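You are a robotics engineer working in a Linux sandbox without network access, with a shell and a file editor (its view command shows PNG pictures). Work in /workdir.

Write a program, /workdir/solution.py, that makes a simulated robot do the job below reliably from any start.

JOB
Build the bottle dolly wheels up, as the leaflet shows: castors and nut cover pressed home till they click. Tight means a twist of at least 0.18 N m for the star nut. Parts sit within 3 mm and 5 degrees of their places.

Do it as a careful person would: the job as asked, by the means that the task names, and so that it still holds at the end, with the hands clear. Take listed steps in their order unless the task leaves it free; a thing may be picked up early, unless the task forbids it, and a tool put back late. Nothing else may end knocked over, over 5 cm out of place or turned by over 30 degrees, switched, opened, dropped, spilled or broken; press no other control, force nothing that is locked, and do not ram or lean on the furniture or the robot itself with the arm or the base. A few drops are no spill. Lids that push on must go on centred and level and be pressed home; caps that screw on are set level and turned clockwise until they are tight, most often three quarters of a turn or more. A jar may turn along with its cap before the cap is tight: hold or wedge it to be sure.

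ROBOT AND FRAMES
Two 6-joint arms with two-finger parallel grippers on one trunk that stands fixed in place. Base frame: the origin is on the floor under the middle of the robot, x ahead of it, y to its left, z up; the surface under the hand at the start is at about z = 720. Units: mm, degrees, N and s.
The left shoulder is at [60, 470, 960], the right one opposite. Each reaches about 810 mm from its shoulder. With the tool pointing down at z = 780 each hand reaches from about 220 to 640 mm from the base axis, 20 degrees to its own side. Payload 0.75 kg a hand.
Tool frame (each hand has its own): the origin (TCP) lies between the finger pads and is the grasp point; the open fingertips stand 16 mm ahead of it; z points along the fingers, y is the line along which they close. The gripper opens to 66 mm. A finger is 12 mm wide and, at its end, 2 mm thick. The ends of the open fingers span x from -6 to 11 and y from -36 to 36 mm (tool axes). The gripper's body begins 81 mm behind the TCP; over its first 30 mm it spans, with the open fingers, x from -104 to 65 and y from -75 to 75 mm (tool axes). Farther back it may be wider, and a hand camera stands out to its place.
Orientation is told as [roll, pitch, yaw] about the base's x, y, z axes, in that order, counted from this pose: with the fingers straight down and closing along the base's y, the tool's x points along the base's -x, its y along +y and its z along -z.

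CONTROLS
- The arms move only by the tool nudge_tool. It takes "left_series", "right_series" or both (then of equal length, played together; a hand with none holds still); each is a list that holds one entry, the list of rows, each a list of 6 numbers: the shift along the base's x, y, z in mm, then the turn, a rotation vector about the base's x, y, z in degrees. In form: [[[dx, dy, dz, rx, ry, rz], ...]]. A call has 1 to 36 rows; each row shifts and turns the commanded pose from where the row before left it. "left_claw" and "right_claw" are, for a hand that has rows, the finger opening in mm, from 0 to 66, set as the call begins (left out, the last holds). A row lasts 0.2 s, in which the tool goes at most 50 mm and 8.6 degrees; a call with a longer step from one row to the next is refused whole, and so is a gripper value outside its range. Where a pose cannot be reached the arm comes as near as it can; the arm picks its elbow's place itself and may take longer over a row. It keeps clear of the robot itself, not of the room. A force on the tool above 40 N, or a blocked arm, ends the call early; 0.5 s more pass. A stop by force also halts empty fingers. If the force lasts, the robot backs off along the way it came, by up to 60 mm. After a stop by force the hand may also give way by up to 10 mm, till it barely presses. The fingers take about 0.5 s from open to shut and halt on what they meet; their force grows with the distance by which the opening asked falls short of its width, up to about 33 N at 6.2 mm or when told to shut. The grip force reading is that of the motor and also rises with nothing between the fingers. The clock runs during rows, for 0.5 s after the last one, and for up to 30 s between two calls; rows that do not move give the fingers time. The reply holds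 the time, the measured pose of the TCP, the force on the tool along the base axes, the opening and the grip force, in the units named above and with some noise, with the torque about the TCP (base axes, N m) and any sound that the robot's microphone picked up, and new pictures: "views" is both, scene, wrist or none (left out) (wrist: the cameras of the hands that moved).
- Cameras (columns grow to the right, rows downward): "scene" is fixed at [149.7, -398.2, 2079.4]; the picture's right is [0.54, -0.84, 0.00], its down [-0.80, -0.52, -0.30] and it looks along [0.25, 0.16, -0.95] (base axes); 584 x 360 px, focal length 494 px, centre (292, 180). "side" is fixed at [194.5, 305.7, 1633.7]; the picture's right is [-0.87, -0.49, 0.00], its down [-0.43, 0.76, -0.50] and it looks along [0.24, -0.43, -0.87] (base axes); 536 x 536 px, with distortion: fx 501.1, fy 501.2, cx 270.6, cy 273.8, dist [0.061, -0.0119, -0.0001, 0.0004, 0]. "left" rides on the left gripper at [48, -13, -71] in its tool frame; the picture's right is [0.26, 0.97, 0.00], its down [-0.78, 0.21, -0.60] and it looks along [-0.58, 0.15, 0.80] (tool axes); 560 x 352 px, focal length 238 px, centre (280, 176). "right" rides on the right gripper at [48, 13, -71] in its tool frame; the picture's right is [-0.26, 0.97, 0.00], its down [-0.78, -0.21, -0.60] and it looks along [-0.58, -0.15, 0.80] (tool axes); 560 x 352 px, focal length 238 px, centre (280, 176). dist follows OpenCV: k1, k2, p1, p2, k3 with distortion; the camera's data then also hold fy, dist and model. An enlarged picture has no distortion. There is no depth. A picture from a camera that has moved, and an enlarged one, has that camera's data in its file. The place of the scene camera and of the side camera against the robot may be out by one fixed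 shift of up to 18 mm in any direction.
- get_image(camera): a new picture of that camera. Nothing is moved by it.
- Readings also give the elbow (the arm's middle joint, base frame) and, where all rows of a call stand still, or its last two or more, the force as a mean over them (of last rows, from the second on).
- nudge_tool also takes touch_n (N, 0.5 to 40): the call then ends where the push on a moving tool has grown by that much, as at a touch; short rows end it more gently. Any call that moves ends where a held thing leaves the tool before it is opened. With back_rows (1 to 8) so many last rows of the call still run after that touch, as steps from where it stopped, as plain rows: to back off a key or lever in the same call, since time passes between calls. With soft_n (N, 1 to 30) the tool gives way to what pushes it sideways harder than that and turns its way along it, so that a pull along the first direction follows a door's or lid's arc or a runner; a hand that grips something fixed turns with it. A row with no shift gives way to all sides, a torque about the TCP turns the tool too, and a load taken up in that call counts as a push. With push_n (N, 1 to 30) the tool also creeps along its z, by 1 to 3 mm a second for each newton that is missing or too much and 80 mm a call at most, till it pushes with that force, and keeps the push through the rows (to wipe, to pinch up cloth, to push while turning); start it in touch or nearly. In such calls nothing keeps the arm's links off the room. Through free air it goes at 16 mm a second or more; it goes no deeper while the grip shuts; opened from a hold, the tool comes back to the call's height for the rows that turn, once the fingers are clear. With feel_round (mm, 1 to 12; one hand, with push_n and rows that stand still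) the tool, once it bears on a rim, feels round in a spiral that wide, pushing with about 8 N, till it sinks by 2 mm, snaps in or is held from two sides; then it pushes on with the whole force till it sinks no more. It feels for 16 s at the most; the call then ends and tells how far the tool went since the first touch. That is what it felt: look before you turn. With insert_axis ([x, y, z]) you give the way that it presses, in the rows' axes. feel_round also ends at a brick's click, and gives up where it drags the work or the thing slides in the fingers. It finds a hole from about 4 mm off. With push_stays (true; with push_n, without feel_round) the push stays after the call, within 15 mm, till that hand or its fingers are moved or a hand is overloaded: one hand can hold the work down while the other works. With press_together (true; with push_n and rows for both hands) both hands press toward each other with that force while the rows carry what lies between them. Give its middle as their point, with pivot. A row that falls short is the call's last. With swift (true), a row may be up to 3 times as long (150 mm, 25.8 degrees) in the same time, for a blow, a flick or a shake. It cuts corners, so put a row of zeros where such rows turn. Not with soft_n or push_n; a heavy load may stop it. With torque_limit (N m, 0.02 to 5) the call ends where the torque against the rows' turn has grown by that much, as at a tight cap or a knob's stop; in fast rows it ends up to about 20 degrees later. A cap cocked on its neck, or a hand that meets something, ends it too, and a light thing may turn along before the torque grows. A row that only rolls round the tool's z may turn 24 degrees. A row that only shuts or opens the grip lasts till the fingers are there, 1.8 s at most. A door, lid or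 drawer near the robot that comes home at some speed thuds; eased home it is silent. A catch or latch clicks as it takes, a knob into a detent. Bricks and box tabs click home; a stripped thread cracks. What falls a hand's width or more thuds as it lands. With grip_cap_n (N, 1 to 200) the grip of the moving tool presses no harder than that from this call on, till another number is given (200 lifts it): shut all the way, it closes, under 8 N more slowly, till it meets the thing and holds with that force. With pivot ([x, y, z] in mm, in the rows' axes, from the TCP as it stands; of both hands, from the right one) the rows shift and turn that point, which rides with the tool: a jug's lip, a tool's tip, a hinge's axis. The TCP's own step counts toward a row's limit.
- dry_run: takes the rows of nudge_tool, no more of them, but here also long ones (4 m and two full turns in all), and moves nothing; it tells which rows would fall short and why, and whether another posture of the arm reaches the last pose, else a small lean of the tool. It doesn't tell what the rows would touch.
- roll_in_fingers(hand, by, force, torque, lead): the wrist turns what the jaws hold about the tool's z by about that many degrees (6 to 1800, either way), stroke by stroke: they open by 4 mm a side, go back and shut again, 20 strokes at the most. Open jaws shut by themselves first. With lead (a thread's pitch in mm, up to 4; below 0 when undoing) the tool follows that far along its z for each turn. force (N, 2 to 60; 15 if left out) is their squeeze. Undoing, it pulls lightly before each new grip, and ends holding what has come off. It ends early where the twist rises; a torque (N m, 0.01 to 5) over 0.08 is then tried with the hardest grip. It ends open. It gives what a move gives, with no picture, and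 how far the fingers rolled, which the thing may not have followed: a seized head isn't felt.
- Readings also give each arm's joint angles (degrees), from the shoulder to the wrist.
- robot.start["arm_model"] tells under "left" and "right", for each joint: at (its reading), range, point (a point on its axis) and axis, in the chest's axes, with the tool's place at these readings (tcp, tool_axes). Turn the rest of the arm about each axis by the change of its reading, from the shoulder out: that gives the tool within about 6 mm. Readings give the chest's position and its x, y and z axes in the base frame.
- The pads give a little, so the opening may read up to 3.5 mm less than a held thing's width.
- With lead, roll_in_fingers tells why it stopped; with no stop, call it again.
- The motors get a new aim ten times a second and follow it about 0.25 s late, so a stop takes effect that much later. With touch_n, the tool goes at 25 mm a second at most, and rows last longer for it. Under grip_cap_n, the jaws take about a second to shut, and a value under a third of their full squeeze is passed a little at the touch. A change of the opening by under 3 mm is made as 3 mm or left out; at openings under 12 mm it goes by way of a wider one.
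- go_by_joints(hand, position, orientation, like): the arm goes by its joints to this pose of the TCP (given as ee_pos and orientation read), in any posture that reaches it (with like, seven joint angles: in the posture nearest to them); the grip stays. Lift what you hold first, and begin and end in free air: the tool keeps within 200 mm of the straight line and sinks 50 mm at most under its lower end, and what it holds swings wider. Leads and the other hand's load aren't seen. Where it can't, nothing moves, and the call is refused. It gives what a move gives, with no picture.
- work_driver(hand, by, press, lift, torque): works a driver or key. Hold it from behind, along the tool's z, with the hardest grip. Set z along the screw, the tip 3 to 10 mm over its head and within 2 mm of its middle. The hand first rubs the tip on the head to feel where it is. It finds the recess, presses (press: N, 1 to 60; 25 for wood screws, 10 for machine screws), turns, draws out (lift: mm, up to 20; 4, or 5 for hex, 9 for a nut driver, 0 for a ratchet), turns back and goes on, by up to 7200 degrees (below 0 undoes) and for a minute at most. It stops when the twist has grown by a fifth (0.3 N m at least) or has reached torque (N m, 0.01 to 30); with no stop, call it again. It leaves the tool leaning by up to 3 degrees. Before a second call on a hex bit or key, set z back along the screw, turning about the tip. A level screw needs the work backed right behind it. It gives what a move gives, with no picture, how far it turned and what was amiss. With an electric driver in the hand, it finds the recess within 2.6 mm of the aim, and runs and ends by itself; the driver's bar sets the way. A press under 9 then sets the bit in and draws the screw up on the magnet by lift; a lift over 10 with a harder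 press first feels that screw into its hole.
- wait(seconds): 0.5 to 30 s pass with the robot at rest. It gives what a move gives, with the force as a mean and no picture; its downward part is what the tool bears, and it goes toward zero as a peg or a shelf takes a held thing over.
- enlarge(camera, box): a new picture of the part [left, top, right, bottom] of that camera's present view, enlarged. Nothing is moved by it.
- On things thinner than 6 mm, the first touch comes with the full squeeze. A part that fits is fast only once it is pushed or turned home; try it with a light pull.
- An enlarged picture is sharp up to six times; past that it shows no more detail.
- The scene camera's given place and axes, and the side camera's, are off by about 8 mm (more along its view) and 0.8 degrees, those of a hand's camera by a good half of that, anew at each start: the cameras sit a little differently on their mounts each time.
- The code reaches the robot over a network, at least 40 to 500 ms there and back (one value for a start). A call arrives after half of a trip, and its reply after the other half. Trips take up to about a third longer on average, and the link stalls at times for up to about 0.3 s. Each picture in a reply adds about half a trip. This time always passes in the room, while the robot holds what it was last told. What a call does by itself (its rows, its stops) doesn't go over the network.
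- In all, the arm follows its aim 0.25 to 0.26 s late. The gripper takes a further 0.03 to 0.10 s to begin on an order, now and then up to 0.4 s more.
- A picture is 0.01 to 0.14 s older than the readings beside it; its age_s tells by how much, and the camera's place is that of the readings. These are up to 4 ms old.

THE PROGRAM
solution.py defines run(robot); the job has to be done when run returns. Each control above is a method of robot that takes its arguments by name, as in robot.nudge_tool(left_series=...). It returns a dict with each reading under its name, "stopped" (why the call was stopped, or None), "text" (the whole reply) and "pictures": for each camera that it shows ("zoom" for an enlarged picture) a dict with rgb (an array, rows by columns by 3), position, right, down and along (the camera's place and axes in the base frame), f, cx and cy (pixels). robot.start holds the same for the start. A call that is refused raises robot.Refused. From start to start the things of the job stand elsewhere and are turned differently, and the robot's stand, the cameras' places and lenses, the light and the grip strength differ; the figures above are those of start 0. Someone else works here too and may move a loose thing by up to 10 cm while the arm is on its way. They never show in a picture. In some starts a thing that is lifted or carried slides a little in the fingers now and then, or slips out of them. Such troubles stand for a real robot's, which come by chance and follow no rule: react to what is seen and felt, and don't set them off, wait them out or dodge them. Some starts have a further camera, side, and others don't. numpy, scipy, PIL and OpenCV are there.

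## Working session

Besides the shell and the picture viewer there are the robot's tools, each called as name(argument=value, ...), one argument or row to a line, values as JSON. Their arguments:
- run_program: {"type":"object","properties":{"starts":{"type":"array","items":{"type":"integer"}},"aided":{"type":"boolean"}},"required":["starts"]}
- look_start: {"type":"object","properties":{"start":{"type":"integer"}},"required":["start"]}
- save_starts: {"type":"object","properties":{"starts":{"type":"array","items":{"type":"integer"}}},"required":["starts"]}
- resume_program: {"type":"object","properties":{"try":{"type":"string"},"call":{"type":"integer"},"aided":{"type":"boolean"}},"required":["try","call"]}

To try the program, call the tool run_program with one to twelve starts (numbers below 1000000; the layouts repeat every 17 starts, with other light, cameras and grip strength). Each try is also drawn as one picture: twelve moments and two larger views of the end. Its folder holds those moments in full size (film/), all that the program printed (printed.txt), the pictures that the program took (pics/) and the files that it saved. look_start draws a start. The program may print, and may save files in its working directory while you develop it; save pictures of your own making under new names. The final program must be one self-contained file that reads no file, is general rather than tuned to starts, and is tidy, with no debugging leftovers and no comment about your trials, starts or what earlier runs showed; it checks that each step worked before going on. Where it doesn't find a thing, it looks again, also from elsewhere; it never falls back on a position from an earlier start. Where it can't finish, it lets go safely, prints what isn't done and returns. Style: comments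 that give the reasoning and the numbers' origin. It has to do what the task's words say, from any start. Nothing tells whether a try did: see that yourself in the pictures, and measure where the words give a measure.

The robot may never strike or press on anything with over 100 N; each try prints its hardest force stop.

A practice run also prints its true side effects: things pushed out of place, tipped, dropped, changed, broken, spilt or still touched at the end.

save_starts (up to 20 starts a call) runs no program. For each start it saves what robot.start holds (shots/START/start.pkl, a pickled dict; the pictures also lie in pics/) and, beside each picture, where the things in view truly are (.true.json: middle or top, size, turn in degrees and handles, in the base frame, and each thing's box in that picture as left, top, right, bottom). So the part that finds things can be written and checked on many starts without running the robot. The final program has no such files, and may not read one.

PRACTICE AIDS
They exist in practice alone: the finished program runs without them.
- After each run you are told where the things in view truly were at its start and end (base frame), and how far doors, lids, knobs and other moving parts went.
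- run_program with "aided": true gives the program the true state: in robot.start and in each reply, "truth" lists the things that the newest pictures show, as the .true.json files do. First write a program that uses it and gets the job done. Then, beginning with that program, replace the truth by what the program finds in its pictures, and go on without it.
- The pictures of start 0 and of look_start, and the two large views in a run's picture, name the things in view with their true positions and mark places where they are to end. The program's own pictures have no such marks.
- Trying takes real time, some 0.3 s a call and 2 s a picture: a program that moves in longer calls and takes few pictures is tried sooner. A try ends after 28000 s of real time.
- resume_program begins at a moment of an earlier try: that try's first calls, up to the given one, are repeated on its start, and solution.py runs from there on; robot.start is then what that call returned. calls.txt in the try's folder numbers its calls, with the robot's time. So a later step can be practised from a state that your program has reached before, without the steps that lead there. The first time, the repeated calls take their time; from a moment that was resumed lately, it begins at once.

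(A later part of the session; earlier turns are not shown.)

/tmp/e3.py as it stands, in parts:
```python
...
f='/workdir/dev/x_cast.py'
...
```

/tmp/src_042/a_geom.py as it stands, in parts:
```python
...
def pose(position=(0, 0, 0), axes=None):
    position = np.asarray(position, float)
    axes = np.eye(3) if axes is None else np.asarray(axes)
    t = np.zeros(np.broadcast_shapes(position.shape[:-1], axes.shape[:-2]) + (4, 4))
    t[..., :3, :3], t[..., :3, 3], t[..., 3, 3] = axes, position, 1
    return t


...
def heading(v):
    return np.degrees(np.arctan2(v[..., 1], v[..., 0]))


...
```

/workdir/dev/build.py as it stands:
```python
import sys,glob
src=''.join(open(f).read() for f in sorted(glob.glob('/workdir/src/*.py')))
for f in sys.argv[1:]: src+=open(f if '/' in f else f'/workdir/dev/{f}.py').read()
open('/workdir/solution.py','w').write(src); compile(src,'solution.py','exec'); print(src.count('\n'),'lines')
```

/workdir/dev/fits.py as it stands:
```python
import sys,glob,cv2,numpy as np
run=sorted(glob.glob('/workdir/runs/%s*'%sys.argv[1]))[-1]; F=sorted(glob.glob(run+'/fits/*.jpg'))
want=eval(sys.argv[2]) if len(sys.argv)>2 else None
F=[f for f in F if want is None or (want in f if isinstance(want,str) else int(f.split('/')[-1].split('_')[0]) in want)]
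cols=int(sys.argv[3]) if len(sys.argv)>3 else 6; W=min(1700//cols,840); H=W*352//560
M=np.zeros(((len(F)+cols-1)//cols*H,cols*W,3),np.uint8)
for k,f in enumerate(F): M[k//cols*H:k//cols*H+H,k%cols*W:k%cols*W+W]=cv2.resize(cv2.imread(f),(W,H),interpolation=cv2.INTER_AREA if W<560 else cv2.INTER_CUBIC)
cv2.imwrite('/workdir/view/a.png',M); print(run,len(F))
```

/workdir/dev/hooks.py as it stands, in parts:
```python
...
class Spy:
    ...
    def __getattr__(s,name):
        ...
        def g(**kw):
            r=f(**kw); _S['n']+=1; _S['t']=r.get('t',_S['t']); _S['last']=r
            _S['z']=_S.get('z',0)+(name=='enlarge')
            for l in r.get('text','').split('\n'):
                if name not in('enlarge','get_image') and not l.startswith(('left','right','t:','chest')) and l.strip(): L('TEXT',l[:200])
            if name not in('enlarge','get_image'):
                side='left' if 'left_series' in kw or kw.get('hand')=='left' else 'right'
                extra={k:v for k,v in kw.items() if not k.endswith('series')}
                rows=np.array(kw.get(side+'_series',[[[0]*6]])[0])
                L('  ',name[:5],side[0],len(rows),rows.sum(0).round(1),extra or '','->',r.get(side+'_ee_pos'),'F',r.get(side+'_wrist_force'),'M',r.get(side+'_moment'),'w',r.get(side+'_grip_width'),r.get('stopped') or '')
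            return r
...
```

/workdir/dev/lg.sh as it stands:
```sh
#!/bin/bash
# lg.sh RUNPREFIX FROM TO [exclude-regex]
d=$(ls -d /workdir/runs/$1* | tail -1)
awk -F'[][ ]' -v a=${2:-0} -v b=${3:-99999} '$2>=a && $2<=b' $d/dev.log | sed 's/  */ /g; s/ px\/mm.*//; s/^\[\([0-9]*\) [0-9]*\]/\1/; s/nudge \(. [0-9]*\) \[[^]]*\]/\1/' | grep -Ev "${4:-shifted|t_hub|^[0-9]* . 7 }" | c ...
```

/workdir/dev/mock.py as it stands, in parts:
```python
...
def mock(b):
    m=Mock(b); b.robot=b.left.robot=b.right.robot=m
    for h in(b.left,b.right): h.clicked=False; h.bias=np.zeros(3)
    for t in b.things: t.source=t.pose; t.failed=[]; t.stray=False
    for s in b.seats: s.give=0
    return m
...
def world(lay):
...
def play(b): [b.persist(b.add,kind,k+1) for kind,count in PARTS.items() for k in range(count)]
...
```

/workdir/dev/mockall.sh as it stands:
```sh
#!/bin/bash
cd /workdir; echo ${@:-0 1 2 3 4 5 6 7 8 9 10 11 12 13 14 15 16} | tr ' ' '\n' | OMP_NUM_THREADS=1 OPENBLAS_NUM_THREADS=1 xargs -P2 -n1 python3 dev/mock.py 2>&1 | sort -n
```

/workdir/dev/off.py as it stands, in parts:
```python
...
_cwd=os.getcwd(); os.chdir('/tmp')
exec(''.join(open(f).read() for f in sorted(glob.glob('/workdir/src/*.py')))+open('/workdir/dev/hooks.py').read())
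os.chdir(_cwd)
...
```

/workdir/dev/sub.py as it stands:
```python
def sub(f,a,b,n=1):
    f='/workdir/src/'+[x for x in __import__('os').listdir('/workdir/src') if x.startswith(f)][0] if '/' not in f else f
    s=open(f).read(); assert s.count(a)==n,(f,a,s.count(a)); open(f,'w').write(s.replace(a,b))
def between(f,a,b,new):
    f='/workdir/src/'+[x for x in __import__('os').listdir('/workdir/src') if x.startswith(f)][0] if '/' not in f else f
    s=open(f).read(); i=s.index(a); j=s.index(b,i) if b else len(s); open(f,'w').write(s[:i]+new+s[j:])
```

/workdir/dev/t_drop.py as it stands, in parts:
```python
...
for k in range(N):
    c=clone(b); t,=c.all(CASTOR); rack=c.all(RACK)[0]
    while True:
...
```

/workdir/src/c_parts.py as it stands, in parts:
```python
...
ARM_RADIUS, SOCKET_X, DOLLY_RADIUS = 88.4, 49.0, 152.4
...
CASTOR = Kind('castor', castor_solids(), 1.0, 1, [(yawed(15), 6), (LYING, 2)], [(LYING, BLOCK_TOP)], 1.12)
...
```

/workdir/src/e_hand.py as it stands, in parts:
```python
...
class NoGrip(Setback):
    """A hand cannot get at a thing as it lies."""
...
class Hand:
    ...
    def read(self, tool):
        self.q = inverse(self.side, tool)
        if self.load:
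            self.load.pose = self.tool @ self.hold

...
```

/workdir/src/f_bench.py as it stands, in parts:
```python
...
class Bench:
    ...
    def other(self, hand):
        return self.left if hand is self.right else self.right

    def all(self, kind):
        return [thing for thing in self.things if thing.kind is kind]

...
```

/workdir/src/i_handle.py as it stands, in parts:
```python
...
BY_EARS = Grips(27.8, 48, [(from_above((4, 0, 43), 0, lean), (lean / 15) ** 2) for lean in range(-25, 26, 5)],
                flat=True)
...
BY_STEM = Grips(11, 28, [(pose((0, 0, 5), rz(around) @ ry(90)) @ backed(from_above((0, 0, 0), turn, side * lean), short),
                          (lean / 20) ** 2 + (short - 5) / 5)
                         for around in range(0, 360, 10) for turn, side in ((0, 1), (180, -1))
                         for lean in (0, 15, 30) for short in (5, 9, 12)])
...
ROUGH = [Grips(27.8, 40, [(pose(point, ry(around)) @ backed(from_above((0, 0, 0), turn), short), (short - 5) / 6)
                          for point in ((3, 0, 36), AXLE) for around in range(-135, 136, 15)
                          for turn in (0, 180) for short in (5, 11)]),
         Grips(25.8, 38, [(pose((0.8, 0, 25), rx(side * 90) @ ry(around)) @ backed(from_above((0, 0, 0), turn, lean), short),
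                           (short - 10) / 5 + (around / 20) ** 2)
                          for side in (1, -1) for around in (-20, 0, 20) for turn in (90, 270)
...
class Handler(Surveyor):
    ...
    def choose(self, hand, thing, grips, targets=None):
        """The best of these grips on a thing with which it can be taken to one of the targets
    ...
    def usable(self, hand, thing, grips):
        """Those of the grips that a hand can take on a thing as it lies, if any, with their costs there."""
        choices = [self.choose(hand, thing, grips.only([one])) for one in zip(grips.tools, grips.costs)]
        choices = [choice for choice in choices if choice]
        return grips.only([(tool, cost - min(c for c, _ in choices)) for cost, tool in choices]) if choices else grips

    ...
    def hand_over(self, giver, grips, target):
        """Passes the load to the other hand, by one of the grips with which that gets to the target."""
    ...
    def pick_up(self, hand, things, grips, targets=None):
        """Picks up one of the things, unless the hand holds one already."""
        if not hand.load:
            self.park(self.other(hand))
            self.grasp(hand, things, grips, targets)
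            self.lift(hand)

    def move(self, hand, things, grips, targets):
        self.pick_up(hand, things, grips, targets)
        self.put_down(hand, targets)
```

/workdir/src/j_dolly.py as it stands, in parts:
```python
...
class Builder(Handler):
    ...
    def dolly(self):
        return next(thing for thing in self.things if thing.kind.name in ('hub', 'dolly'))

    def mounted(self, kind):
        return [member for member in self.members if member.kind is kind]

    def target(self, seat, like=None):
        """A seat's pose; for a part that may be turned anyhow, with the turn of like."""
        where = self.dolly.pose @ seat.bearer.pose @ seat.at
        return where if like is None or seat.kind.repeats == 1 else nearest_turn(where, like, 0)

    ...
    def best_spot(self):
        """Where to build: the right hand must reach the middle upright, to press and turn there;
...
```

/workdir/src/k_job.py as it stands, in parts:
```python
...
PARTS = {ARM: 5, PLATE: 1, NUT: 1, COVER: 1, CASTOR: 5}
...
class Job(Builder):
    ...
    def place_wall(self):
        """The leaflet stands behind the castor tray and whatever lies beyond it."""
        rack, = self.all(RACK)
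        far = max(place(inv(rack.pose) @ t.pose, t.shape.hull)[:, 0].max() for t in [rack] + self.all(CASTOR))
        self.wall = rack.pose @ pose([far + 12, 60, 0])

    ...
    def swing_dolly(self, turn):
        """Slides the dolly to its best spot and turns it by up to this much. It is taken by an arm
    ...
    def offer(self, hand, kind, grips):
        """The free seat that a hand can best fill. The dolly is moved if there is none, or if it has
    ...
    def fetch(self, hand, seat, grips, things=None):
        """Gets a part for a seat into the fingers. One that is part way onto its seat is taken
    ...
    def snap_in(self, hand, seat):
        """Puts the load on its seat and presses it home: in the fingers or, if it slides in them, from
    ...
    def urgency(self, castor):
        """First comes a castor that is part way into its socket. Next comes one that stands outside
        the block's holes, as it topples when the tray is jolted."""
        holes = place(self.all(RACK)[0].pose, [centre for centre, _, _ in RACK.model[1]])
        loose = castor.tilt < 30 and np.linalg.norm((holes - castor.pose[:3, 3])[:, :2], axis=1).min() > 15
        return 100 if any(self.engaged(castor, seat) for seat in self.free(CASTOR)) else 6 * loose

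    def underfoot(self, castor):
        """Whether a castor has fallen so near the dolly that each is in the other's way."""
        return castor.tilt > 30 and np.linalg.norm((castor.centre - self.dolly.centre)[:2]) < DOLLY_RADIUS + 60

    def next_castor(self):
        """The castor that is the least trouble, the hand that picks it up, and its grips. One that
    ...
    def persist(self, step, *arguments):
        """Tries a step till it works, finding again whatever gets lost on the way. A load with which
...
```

```bash
cd /workdir; X='TEXT|shifted|t_hub|t_dolly|lined|^[0-9]* . [78] '; W=140 dev/lg.sh 051_start114 608 622 "$X"; echo ...; W=140 dev/lg.sh 051_start114 650 668 "$X"; echo == 115;  W=140 dev/lg.sh 051_start115 50 62 "TEXT"; echo == 110; W=140 dev/lg.sh 051_start110 50 60 "TEXT"; grep SETBACK runs/051_start102/dev.log
```

```text
608 r 1 {'right_claw': 44.9} -> [279.3, -85.1, 741.0] F [-0.3, -2.9, 0.0] M [0.04, -0.02, 0.07] w 45.0 
609 r 6 -> [279.2, -85.4, 783.5] F [-0.2, 1.0, -2.8] M [0.09, 0.0, 0.02] w 45.0 
610 r 6 {'right_claw': 66.0} -> [345.7, -98.6, 936.4] F [1.1, 0.9, -3.1] M [0.06, 0.06, 0.04] w 66.0 
611 fit#315 dolly e0.72 w0.70 c0.96 s0.70 [358.1 -96.6 760.8] yaw -113.8 tilt 0.7
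612 > grasp right
614 fit#316 castor e0.43 w0.36 c0.68 s0.59 [ 447.1 -308.8 743.4] yaw -91.3 tilt 14.3
614 fit#317 castor e0.00 w0.00 c0.00 s0.00 [ 8.5 0. 36. ] yaw 0.0 tilt 0.0
614 fit#318 castor e0.25 w0.17 c0.43 s0.96 [ 440.2 -306.4 759.8] yaw 7.3 tilt 0.6
615 fit#319 castor e0.00 w0.00 c0.00 s0.00 [ 8.5 0. 36. ] yaw 0.0 tilt 0.0
616 r 6 {'right_claw': 66.0} -> [417.2, -327.8, 840.0] F [4.0, 1.2, -1.5] M [-0.02, 0.08, -0.03] w 66.0 
617 fit#320 castor e0.46 w0.40 c0.64 s0.56 [ 451.2 -308. 740. ] yaw -92.8 tilt 19.5
617 fit#321 castor e0.00 w0.00 c0.00 s0.00 [ 8.5 0. 36. ] yaw 0.0 tilt 0.0
617 fit#322 castor e0.32 w0.24 c0.52 s0.97 [ 439.8 -290.6 764.1] yaw -166.3 tilt 7.8
618 fit#323 castor e0.00 w0.00 c0.00 s0.00 [ 8.5 0. 36. ] yaw 0.0 tilt 0.0
618 SETBACK lost track of the castor
618 > find_again castor
618 > search castor
619 r 22 -> [259.0, -636.0, 1060.2] F [-0.9, 0.8, -2.7] M [-0.01, -0.07, 0.02] w 66.0 
621 fit#324 castor e0.78 w0.77 c0.94 s0.95 [ 419.9 -421. 762. ] yaw 0.2 tilt 0.6
621 > grasp right
622 r 11 {'right_claw': 66.0} -> [417.7, -449.0, 840.8] F [-3.4, 0.8, 0.7] M [-0.01, 0.0, 0.07] w 66.0 
...
650 fit#344 t_arm e0.86 w0.86 c1.00 s0.15 [ 328.2 -166.4 733.3] yaw -113.2 tilt 0.0
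650 mis [-0.25 -1.3 10.73 -0.54 0.15 -0.4 ]
650 ENTER castor [-0.5 0. ] True [-0.25 -1.3 10.73 -0.54 0.15 -0.4 ]
650 > bear_on right castor
651 r 4 -> [306.8, -221.8, 777.0] F [2.7, 2.8, 3.4] M [0.03, 0.01, -0.02] w 27.1 
652 r 4 -> [302.8, -225.9, 771.7] F [-0.1, -0.9, 7.5] M [0.05, -0.18, -0.09] w 27.1 
653 r 4 -> [303.3, -225.5, 771.5] F [-1.9, -2.0, 25.3] M [-0.07, 0.07, 0.03] w 27.1 
654 r 3 -> [303.2, -225.6, 770.5] F [-3.3, -2.5, 28.0] M [0.05, -0.33, -0.19] w 27.1 
654 > let_go right
655 r 5 -> [303.1, -225.4, 770.4] F [1.8, 1.3, 3.0] M [-0.33, 0.06, 0.0] w 27.1 
656 r 1 {'right_claw': 43.2} -> [304.0, -224.8, 770.8] F [2.1, 1.1, -1.2] M [-0.01, 0.08, 0.04] w 43.1 
657 r 6 -> [303.3, -227.8, 816.0] F [0.5, 0.2, -3.4] M [0.03, -0.02, -0.04] w 43.1 
657 STEP add castor 3 228s cpu 21s
657 CHECKPOINT add castor 3 657
657 > grasp right
659 fit#345 castor e0.68 w0.63 c0.93 s0.98 [ 451.6 -308.9 746.7] yaw -49.8 tilt 64.2
660 fit#346 tray e0.69 w0.57 c0.98 s0.23 [ 303.8 -392.6 731.9] yaw 0.5 tilt 0.1
661 r 31 {'right_claw': 28.0} -> [453.1, -254.2, 799.5] F [0.8, -0.2, 1.3] M [-0.03, 0.08, 0.03] w 28.0 
662 fit#347 castor e0.45 w0.43 c0.77 s0.65 [ 450.9 -309.6 742. ] yaw -57.4 tilt 65.9
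662 fit#348 castor e0.53 w0.47 c0.81 s0.66 [ 452.5 -306.5 746.1] yaw -41.2 tilt 71.0
662 fit#349 castor e0.49 w0.48 c0.68 s0.67 [ 451.2 -307.4 740.3] yaw -48.3 tilt 72.5
662 fit#350 castor e0.49 w0.48 c0.68 s0.67 [ 451.2 -307.4 740.3] yaw -48.3 tilt 72.5
662 fit#351 castor e0.49 w0.48 c0.68 s0.67 [ 451.2 -307.4 740.3] yaw -48.3 tilt 72.5
662 fit#352 castor e0.35 w0.33 c0.68 s0.55 [ 437.3 -301.7 742.6] yaw 70.8 tilt 116.5
663 fit#353 castor e0.41 w0.36 c0.78 s0.83 [ 450.8 -288.1 742.1] yaw -92.9 tilt 82.5
663 SETBACK lost track of the castor
663 > find_again castor
663 > search castor
664 r 16 -> [259.4, -635.0, 1060.8] F [2.8, -1.3, 1.0] M [-0.04, 0.01, 0.05] w 28.0 
666 fit#354 castor e0.74 w0.72 c0.94 s0.97 [ 451.1 -310.9 738.6] yaw -50.7 tilt 63.8
666 > grasp right
667 r 14 {'right_claw': 66.0} -> [452.9, -341.0, 817.3] F [-3.6, -1.1, 1.6] M [-0.03, 0.06, 0.09] w 66.0 
668 fit#355 castor e0.70 w0.65 c0.96 s0.93 [ 451.8 -309.3 746.7] yaw -50.1 tilt 63.8
== 115
51 r 8 {'right_claw': 40.0} -> [430.0, -49.5, 822.1] F [-3.2, -4.3, 0.6] M [-0.01, 0.0, -0.04] w 40.0 
52 fit#31 hub e0.71 w0.69 c0.95 s0.89 [429.8 -51.2 745.8] yaw 33.6 tilt 0.4
53 r 8 -> [432.9, -50.7, 793.4] F [0.8, 0.3, 1.1] M [-0.06, 0.02, -0.02] w 40.0 
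54 r 8 -> [431.6, -50.0, 790.9] F [1.0, 0.5, 1.8] M [-0.06, 0.03, 0.01] w 40.0 
54 lined up [ 0.27 0.56 -24.22 0.16 -0.01 0.16] step [ 0.29 0.1 -24.22]
55 r 5 -> [431.6, -50.0, 766.9] F [0.5, 0.2, 2.1] M [-0.02, 0.07, -0.01] w 40.0 
55 shifted [ -0.07 0.1 -24.05 0.11 -0.02 -0.02]
56 r 1 {'right_claw': 0.0} -> [431.3, -50.2, 766.5] F [0.9, 0.2, 1.7] M [-0.02, 0.01, -0.04] w 0.0 
57 r 1 {'right_claw': 40.0} -> [431.9, -50.8, 764.8] F [1.4, 0.9, 1.0] M [-0.01, 0.07, 0.02] w 40.0 
58 r 6 -> [425.8, -55.8, 785.4] F [0.2, 0.3, -3.5] M [0.01, -0.04, 0.03] w 40.0 
58 shifted [-5.94 -5.19 20.69 -1.45 1.58 -0.08]
58 SETBACK the fingers did not get hold of the hub
58 > move right
58 > grasp right
59 r 5 {'right_claw': 66.0} -> [446.8, -65.6, 846.9] F [0.0, -0.3, -2.2] M [0.02, -0.07, 0.06] w 66.0 
60 fit#32 hub e0.11 w0.09 c0.99 s0.94 [431.8 -50.1 737.6] yaw 31.7 tilt 1.2
60 fit#33 hub e0.14 w0.13 c0.99 s0.98 [436.6 -72.5 749. ] yaw 69.3 tilt 2.5
60 fit#34 hub e0.17 w0.15 c0.99 s0.93 [450.6 -74.1 742. ] yaw 31.7 tilt 1.6
61 fit#35 hub e0.71 w0.67 c0.99 s0.87 [483. -75. 746.4] yaw 32.5 tilt 0.4
== 110
50 fit#29 castor e0.74 w0.73 c0.90 s0.93 [ 450.9 -421.1 762.3] yaw -1.3 tilt 0.2
50 STEP take_stock 91s cpu 17s
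50 CHECKPOINT take_stock 50
50 > move right
50 > grasp right
51 r 19 {'right_claw': 66.0} -> [403.4, -128.4, 842.4] F [-4.4, -3.1, 0.8] M [-0.05, 0.0, 0.1] w 66.0 
52 fit#30 hub e0.13 w0.11 c1.00 s0.97 [382.8 -95. 748. ] yaw 42.4 tilt 0.8
52 fit#31 hub e0.15 w0.14 c1.00 s0.89 [385.2 -78.1 742.5] yaw 16.7 tilt 2.7
52 fit#32 hub e0.13 w0.09 c1.00 s0.95 [399.7 -93. 745.8] yaw 10.8 tilt 0.7
53 fit#33 hub e0.13 w0.11 c1.00 s0.88 [334.4 -88.6 745.3] yaw 8.3 tilt 0.2
54 r 7 {'right_claw': 66.0} -> [382.2, -91.1, 852.4] F [-3.9, -5.7, 1.2] M [0.09, -0.01, -0.06] w 66.0 
55 fit#34 hub e0.05 w0.03 c1.00 s0.95 [386.9 -93.9 746.1] yaw 43.1 tilt 0.6
55 fit#35 hub e0.09 w0.08 c0.99 s0.88 [391.6 -74.2 745. ] yaw 16.1 tilt 0.1
55 fit#36 hub e0.08 w0.06 c0.99 s0.88 [395.3 -71.5 747.1] yaw 5.0 tilt 0.8
56 fit#37 hub e0.09 w0.07 c1.00 s0.98 [404.2 -91.6 747.2] yaw 55.5 tilt 0.3
56 SETBACK lost track of the hub
56 > find_again hub
56 > search hub
57 r 20 -> [260.3, -637.3, 1061.8] F [2.7, -1.7, 1.4] M [-0.01, -0.05, -0.07] w 66.0 
59 fit#38 hub e0.78 w0.75 c0.96 s1.00 [348.5 -8.2 745.6] yaw 43.5 tilt 0.0
59 > move right
59 > grasp right
60 r 23 {'right_claw': 66.0} -> [374.0, -33.7, 843.4] F [-5.3, -5.2, 0.3] M [-0.07, 0.0, 0.09] w 66.0 
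[325 527] SETBACK the left hand finds no grip on the arm
[628 1019] SETBACK the castor was not where it had been
[730 1209] SETBACK the castor was not where it had been
```

```bash
cd /workdir; python3 dev/fits.py 051_start114 '[316,320,345,347,348,354,355,356,357]' 3; cat > dev/t_sw.py <<'E'
LIB=True
exec(open('/workdir/dev/mock.py').read())
b,m=world(int(sys.argv[1]))
_sw=Job.swing_dolly
def sw(self,turn):
    print('swing',turn,'dolly',self.dolly.pose[:2,3],'yaw %.0f'%heading(self.dolly.pose[:3,0]),'spot',self.best_spot()[:2],'loads',[bool(h.load) for h in(self.left,self.right)],'castors',len(self.mounted(CASTOR)),'wall',self.wall[:2,3]); _sw(self,turn)
Job.swing_dolly=sw
try: play(b)
except Exception as e: traceback.print_exc(limit=-6); print([(t.centre,t.tilt) for t in b.all(CASTOR)])
E
python3 dev/t_sw.py 10 2>&1 | cut -c1-200
```

```text
/workdir/runs/051_start114 9
Traceback (most recent call last):
  File "<string>", line 2402, in add
  File "<string>", line 2363, in fit_castor
  File "<string>", line 2163, in offer
  File "/workdir/dev/t_sw.py", line 6, in sw
    print('swing',turn,'dolly',self.dolly.pose[:2,3],'yaw %.0f'%heading(self.dolly.pose[:3,0]),'spot',self.best_spot()[:2],'loads',[bool(h.load) for h in(self.left,self.right)],'castors',len(self.moun
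                                                                                                                                                                                                        
  File "<string>", line 2557, in g
  File "<string>", line 2145, in swing_dolly
Setback: the dolly cannot be turned
swing -48 dolly [ 475.01 -134.99] yaw 34 spot [ 475. -135.] loads [False, False] castors 0 wall [ 689.48 -388.63]
swing -48 dolly [ 475. -135.] yaw -44 spot [ 475. -135.] loads [False, False] castors 0 wall [ 689.48 -388.63]
swing -54 dolly [ 475.01 -135.  ] yaw -110 spot [ 475. -135.] loads [False, False] castors 0 wall [ 689.48 -388.63]
swing -54 dolly [ 475.01 -135.  ] yaw 178 spot [ 475. -135.] loads [False, False] castors 0 wall [ 689.48 -388.63]
swing 12 dolly [ 475. -135.] yaw 124 spot [ 475. -135.] loads [False, False] castors 2 wall [ 689.48 -388.63]
swing 36 dolly [ 475.01 -135.  ] yaw 136 spot [ 425. -145.] loads [False, True] castors 3 wall [ 689.48 -388.63]
swing 36 dolly [ 475.01 -135.  ] yaw 136 spot [ 425. -145.] loads [False, True] castors 3 wall [ 689.48 -388.63]
swing 36 dolly [ 475.01 -135.  ] yaw 136 spot [ 425. -145.] loads [False, True] castors 3 wall [ 689.48 -388.63]
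swing 36 dolly [ 475.01 -135.  ] yaw 136 spot [ 425. -145.] loads [False, True] castors 3 wall [ 689.48 -388.63]
swing 36 dolly [ 475.01 -135.  ] yaw 136 spot [ 425. -145.] loads [False, True] castors 3 wall [ 689.48 -388.63]
[(array([ 659.87, -364.08,  735.56]), np.float64(89.52265321397698)), (array([ 420.69, -315.58,  775.53]), np.float64(90.03656106313365))]
```

View /workdir/view/a.png

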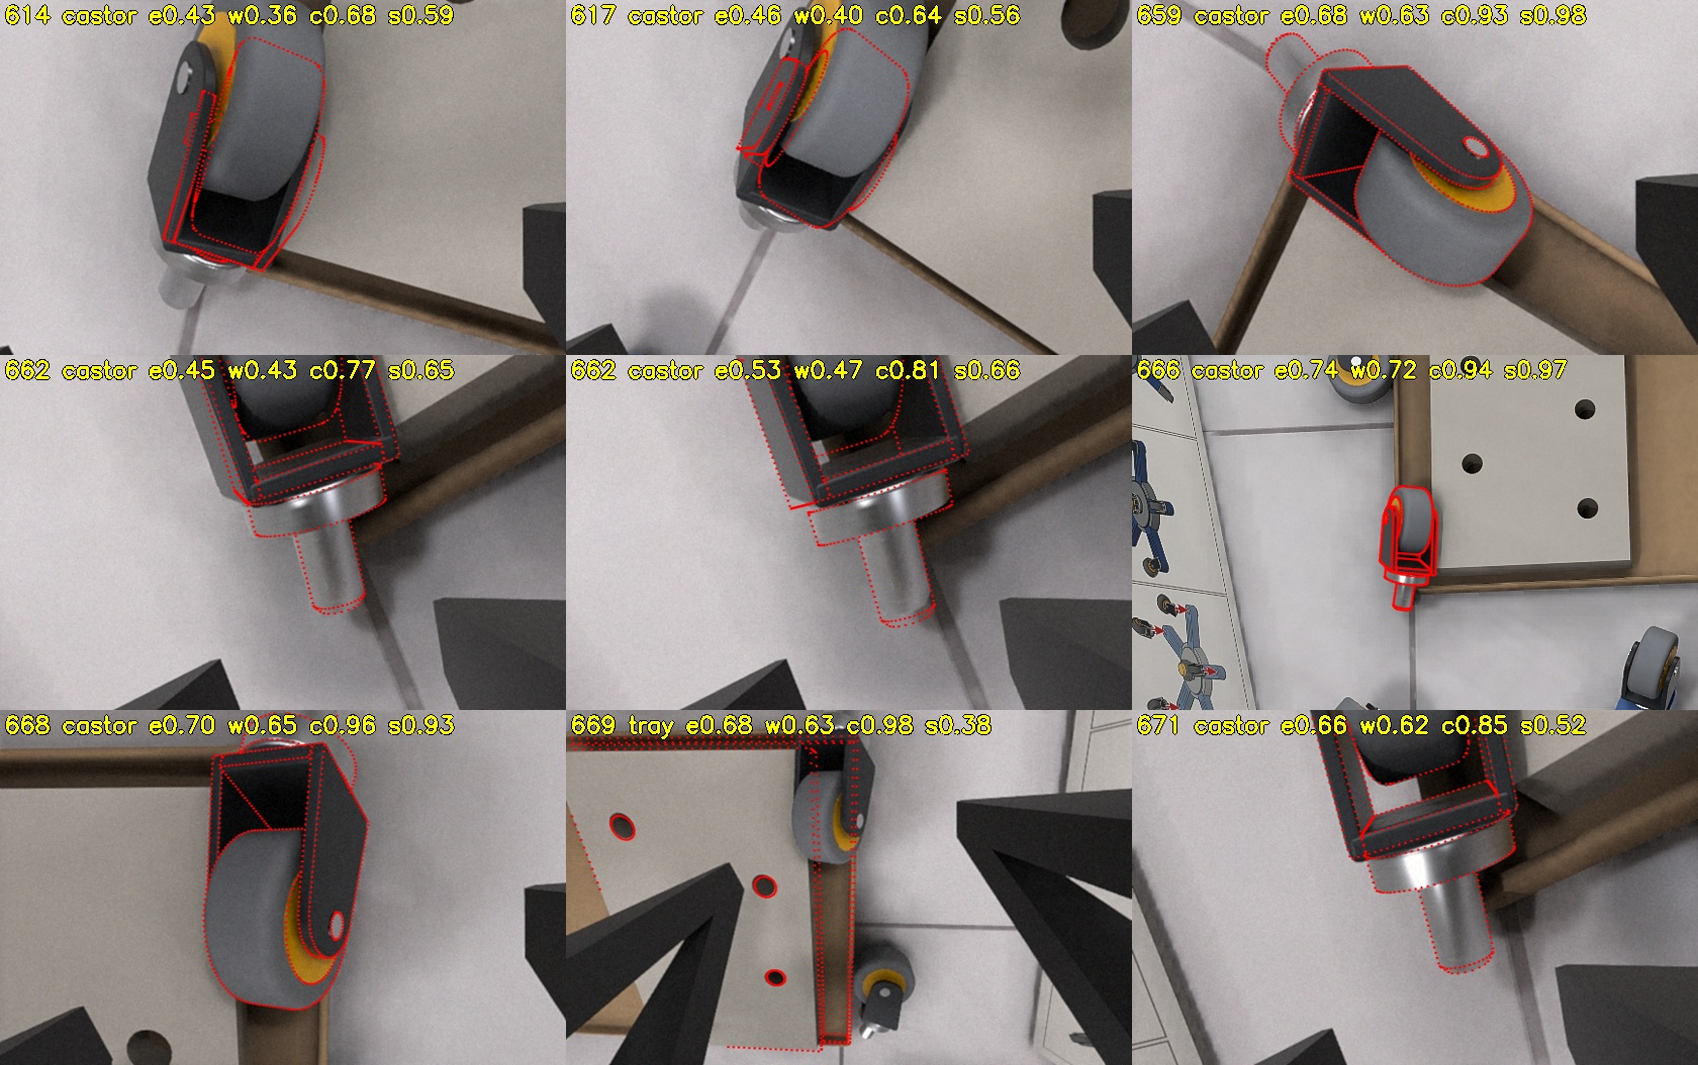

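```bash
cd /workdir; python3 - <<'E'
exec(open('/workdir/dev/sub.py').read())
sub('k_',"< DOLLY_RADIUS + 60","< DOLLY_RADIUS + 30")
E
cat > dev/t_ord.py <<'E'
LIB=True
exec(open('/workdir/dev/mock.py').read())
for lay in map(int,sys.argv[1:]):
    b,m=world(lay)
    for kind,count in list(PARTS.items())[:4]:
        for k in range(count): b.persist(b.add,kind,k+1)
    print(lay,'dolly',b.dolly.pose[:2,3])
    for c in b.all(CASTOR):
        print('  ',c.centre,'tilt %.0f yaw %.0f'%(c.tilt,heading(c.pose[:3,0])),'urg',b.urgency(c),'under',b.underfoot(c),[None if (x:=b.choose(b.right,c,g)) is None else round(x[0],1) for g in(BY_EARS,BY_STEM)])
    print('  ->',b.next_castor()[0].centre)
E
export OMP_NUM_THREADS=1; python3 dev/t_ord.py 0 3 5 8 & python3 dev/mock.py 10 110 210; wait
```

```text
10 359 calls 34s: a1 sw a2 sw a3 sw !left nogrip arm BN move left a4 sw !left nogrip arm BN move left a5 P N C c1 c2 sw HO c3 sw HO c4 sw HO c5 
0 dolly [ 480. -105.]
   [ 557.49 -346.69  762.46] tilt 1 yaw -0 urg 0 under False [np.float64(0.1), None]
   [ 701.01 -337.22  743.15] tilt 90 yaw -131 urg 0 under False [None, np.float64(1.9)]
   [ 556.36 -471.57  762.44] tilt 0 yaw -1 urg 0 under False [np.float64(0.2), None]
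   [ 643.12 -476.22  762.41] tilt 4 yaw 155 urg 6 under False [np.float64(0.8), None]
   [ 527.12 -560.98  744.2 ] tilt 90 yaw -107 urg 0 under False [None, np.float64(0.8)]
  -> [ 643.12 -476.22  762.41]
3 dolly [370. -35.]
   [ 557.19 -219.04  740.38] tilt 94 yaw 137 urg 0 under False [None, np.float64(3.3)]
   [ 585.23 -299.62  743.56] tilt 95 yaw 126 urg 0 under False [None, np.float64(1.3)]
   [ 532.15 -419.18  762.15] tilt 7 yaw 154 urg 6 under False [np.float64(0.4), None]
   [ 387.8  -335.15  743.15] tilt 90 yaw -34 urg 0 under False [None, np.float64(3.6)]
   [ 313.19 -498.93  736.72] tilt 90 yaw 141 urg 0 under False [None, np.float64(0.5)]
  -> [ 532.15 -419.18  762.15]
5 dolly [440. -60.]
   [ 509.8  -291.32  761.94] tilt 1 yaw -9 urg 0 under False [np.float64(1.2), None]
   [ 590.81 -288.15  736.79] tilt 90 yaw -86 urg 0 under False [None, np.float64(2.9)]
   [ 445.33 -250.17  761.97] tilt 1 yaw -9 urg 0 under False [np.float64(0.2), None]
   [ 518.43 -351.03  762.02] tilt 6 yaw 144 urg 6 under False [np.float64(0.3), None]
   [ 426.57 -371.91  761.96] tilt 1 yaw -9 urg 0 under False [np.float64(0.2), None]
  -> [ 518.43 -351.03  762.02]
8 dolly [375. -10.]
   [ 450.31 -293.85  763.62] tilt 2 yaw -0 urg 0 under False [np.float64(0.2), None]
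   [ 450.18 -357.42  762.9 ] tilt 2 yaw -0 urg 0 under False [np.float64(0.2), None]
   [ 540.6  -275.94  762.9 ] tilt 7 yaw -175 urg 6 under False [np.float64(1.5), None]
   [ 521.54 -389.44  763.51] tilt 1 yaw -1 urg 0 under False [np.float64(0.3), None]
   [ 449.91 -420.84  762.84] tilt 2 yaw -0 urg 0 under False [np.float64(0.2), None]
  -> [ 540.6  -275.94  762.9 ]
110 309 calls 25s: a1 sw a2 sw a3 sw !left nogrip arm BN move left a4 sw !left nogrip arm BN move left a5 P N C c1 c2 sw HO c3 sw sw !dolly cannot be turned sw sw sw !dolly cannot be turned sw FAIL Setback('the dolly cannot be turned') _persist1>fit_castor>offer>swing_dolly
210 334 calls 30s: a1 sw a2 sw a3 sw !left nogrip arm BN move left a4 sw !left nogrip arm BN move left a5 P N C c1 c2 HO c3 sw HO c4 sw sw !dolly cannot be turned sw sw sw !dolly cannot be turned sw FAIL Setback('the dolly cannot be turned') _persist1>fit_castor>offer>swing_dolly
```

```bash
cd /workdir; export OMP_NUM_THREADS=1; python3 dev/t_sw.py 110 2>&1 | grep -v '^ ' | tail -7 | cut -c1-200 & python3 dev/t_sw.py 210 2>&1 | grep -v '^ '| tail -8 | cut -c1-200; wait
```

```text
swing 60 dolly [ 480.   -129.99] yaw -37 spot [ 440. -145.] loads [False, True] castors 3 wall [ 702.4  -385.04]
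swing 24 dolly [ 439.99 -145.  ] yaw -1 spot [ 440. -145.] loads [False, True] castors 3 wall [ 702.4  -385.04]
swing 24 dolly [ 439.99 -145.  ] yaw -1 spot [ 440. -145.] loads [False, True] castors 3 wall [ 702.4  -385.04]
swing 24 dolly [ 439.99 -145.  ] yaw -1 spot [ 440. -145.] loads [False, True] castors 3 wall [ 702.4  -385.04]
swing 24 dolly [ 439.99 -145.  ] yaw -1 spot [ 440. -145.] loads [False, True] castors 3 wall [ 702.4  -385.04]
swing 24 dolly [ 439.99 -145.  ] yaw -1 spot [ 440. -145.] loads [False, True] castors 3 wall [ 702.4  -385.04]
[(array([ 672.52, -361.86,  735.56]), np.float64(89.52265321397698)), (array([ 289.84, -657.  , 1063.6 ]), np.float64(79.90304359463448))]
swing 42 dolly [ 465. -130.] yaw -158 spot [ 465. -130.] loads [False, False] castors 3 wall [ 692.2  -386.26]
swing 66 dolly [ 465.   -129.99] yaw -116 spot [ 425. -140.] loads [False, True] castors 4 wall [ 692.2  -386.26]
swing 30 dolly [ 424.99 -140.  ] yaw -80 spot [ 425. -140.] loads [False, True] castors 4 wall [ 692.2  -386.26]
swing 30 dolly [ 424.99 -140.  ] yaw -80 spot [ 425. -140.] loads [False, True] castors 4 wall [ 692.2  -386.26]
swing 30 dolly [ 424.99 -140.  ] yaw -80 spot [ 425. -140.] loads [False, True] castors 4 wall [ 692.2  -386.26]
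swing 30 dolly [ 424.99 -140.  ] yaw -80 spot [ 425. -140.] loads [False, True] castors 4 wall [ 692.2  -386.26]
swing 30 dolly [ 424.99 -140.  ] yaw -80 spot [ 425. -140.] loads [False, True] castors 4 wall [ 692.2  -386.26]
[(array([ 289.83, -656.99, 1063.61]), np.float64(79.90234434815889))]
```

```bash
cd /workdir; python3 - <<'E'
exec(open('/workdir/dev/sub.py').read())
between('k_',"    def underfoot(self, castor):","    def handiest",
'''    def underfoot(self, castor):
        """Whether a castor has fallen so near the dolly that each is in the other's way."""
        return castor.tilt > 30 and np.linalg.norm((castor.centre - self.dolly.centre)[:2]) < DOLLY_RADIUS + 50

    def next_castor(self):
        """The castor that is the least trouble, the hand that picks it up, its grips, and where it is
        to be laid first, if anywhere. One that lies is taken by its stem and passed to the other hand;
        if its stem is hard to get at, or it has fallen by the dolly, it is first moved into the open."""
        options = []
        for hand, castor in itertools.product((self.left, self.right), self.all(CASTOR)):
            for grips, trouble in [(BY_EARS, 0), (BY_STEM, 6)] + [(grips, 11) for grips in ROUGH]:
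                trouble -= self.urgency(castor)
                if trouble < min((option[0] for option in options), default=np.inf):
                    rests = self.rests(hand, castor) if grips in ROUGH or castor.stray and self.underfoot(castor) else None
                    choice = self.choose(hand, castor, grips, rests)
                    if choice:
                        options.append((choice[0] + trouble, castor, hand, grips, rests))
        if options:
            return min(options, key=lambda option: option[0])[1:]
        # One may have rolled beyond the place assumed for the leaflet, or behind the dolly's castors.
        self.place_wall()
        for castor in filter(self.underfoot, self.all(CASTOR)):
            castor.stray = True
            self.swing_dolly(24)
        raise NoGrip('no castor can be gripped as it lies')

    def fit_castor(self):
        holder = next((hand for hand in (self.left, self.right) if hand.load), None)
        castor, hand, grips, rests = (holder.load, holder, holder.grips, None) if holder else self.next_castor()
        if rests or grips in ROUGH:
            self.move(hand, [castor], grips, rests or self.rests(hand, castor))
            castor.stray, grips = False, BY_STEM
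        fitter = hand if grips is BY_EARS else self.other(hand)
        seat = self.offer(fitter, CASTOR, self.usable(hand, castor, grips) if grips is BY_EARS and not holder else BY_EARS)
        if grips is BY_STEM:
            self.pick_up(hand, [castor], grips)
            self.hand_over(hand, BY_EARS, self.target(seat))
        self.fetch(fitter, seat, BY_EARS, [castor])
        self.snap_in(fitter, self.offer(fitter, CASTOR, BY_EARS))

''')
E
sed -i 's/t,=c.all(CASTOR);/t,=c.all(CASTOR); t.stray=True;/' dev/t_drop.py
export OMP_NUM_THREADS=1 OPENBLAS_NUM_THREADS=1; (timeout 570 python3 dev/t_drop.py 8 45 1 > /tmp/d8.txt 2>&1 &) ; timeout 570 python3 dev/t_drop.py 10 45 2 > /tmp/d7.txt 2>&1; cat /tmp/d8.txt /tmp/d7.txt | grep -E 'FAIL|SETBACK|!|Error' | cut -c1-260; wc -l /tmp/d?.txt
```

```text
8 9 [580. -66.] ear yaw -21 h0 6s: SETBACK no ccan be gripped as it lies move right HO c5 
8 13 [538. -47.] wheel yaw -111 h0 6s: sw SETBACK no ccan be gripped as it lies move right HO c5 
8 17 [559.  52.] back yaw 44 h0 7s: sw !left nogrip castor move left hand_over left c5 
8 20 [ 622. -390.] back yaw 50 h0 5s: SETBACK no ccan be gripped as it lies HO c5 
8 26 [ 600. -231.] wheel yaw -158 h0 5s: SETBACK no ccan be gripped as it lies move right HO c5 
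8 40 [ 624. -203.] wheel yaw 98 h0 2s: SETBACK no ccan be gripped as it lies SETBACK no ccan be gripped as it lies SETBACK no ccan be gripped as it lies SETBACK no ccan be gripped as it lies SETBACK no ccan be gripped as it lies FAIL NoGrip('no castor can be g
8 43 [ 593. -478.] back yaw -124 h0 4s: SETBACK no ccan be gripped as it lies HO c5 
8 44 [ 365. -211.] wheel yaw 3 h0 3s: move right !right nogrip castor sw c5 
10 26 [636. -84.] back yaw -161 h0 2s: sw SETBACK no ccan be gripped as it lies SETBACK no ccan be gripped as it lies SETBACK no ccan be gripped as it lies SETBACK no ccan be gripped as it lies SETBACK no ccan be gripped as it lies FAIL NoGrip('no castor can b
10 44 [ 495. -385.] wheel yaw 86 h24 4s: sw !right nogrip castor sw HO c5 
  46 /tmp/d7.txt
  46 /tmp/d8.txt
  92 total
```

```bash
cd /workdir; dev/mockall.sh 3 110 210 13 | cut -c1-200; python3 - <<'E'
exec(open('/workdir/dev/sub.py').read())
sub('/workdir/dev/hooks.py',"            r=f(**kw); _S['n']+=1;","            assert _S['n']<1700,'dev: too many calls'\n            r=f(**kw); _S['n']+=1;")
E
python3 dev/build.py hooks
```

```text
3 309 calls 31s: a1 a2 a3 a4 a5 P N C c1 HO c2 sw HO c3 sw HO c4 sw sw HO c5 
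13 304 calls 31s: a1 a2 a3 a4 a5 P N !right nogrip nut cover drag right nut cover C c1 sw c2 HO c3 sw HO c4 sw sw HO c5 
110 359 calls 27s: a1 sw a2 sw a3 sw !left nogrip arm BN move left a4 sw !left nogrip arm BN move left a5 P N C c1 c2 sw HO c3 sw HO c4 sw HO c5 
210 349 calls 28s: a1 sw a2 sw a3 sw !left nogrip arm BN move left a4 sw !left nogrip arm BN move left a5 P N C c1 c2 HO c3 sw HO c4 sw HO c5 
2587 lines
```

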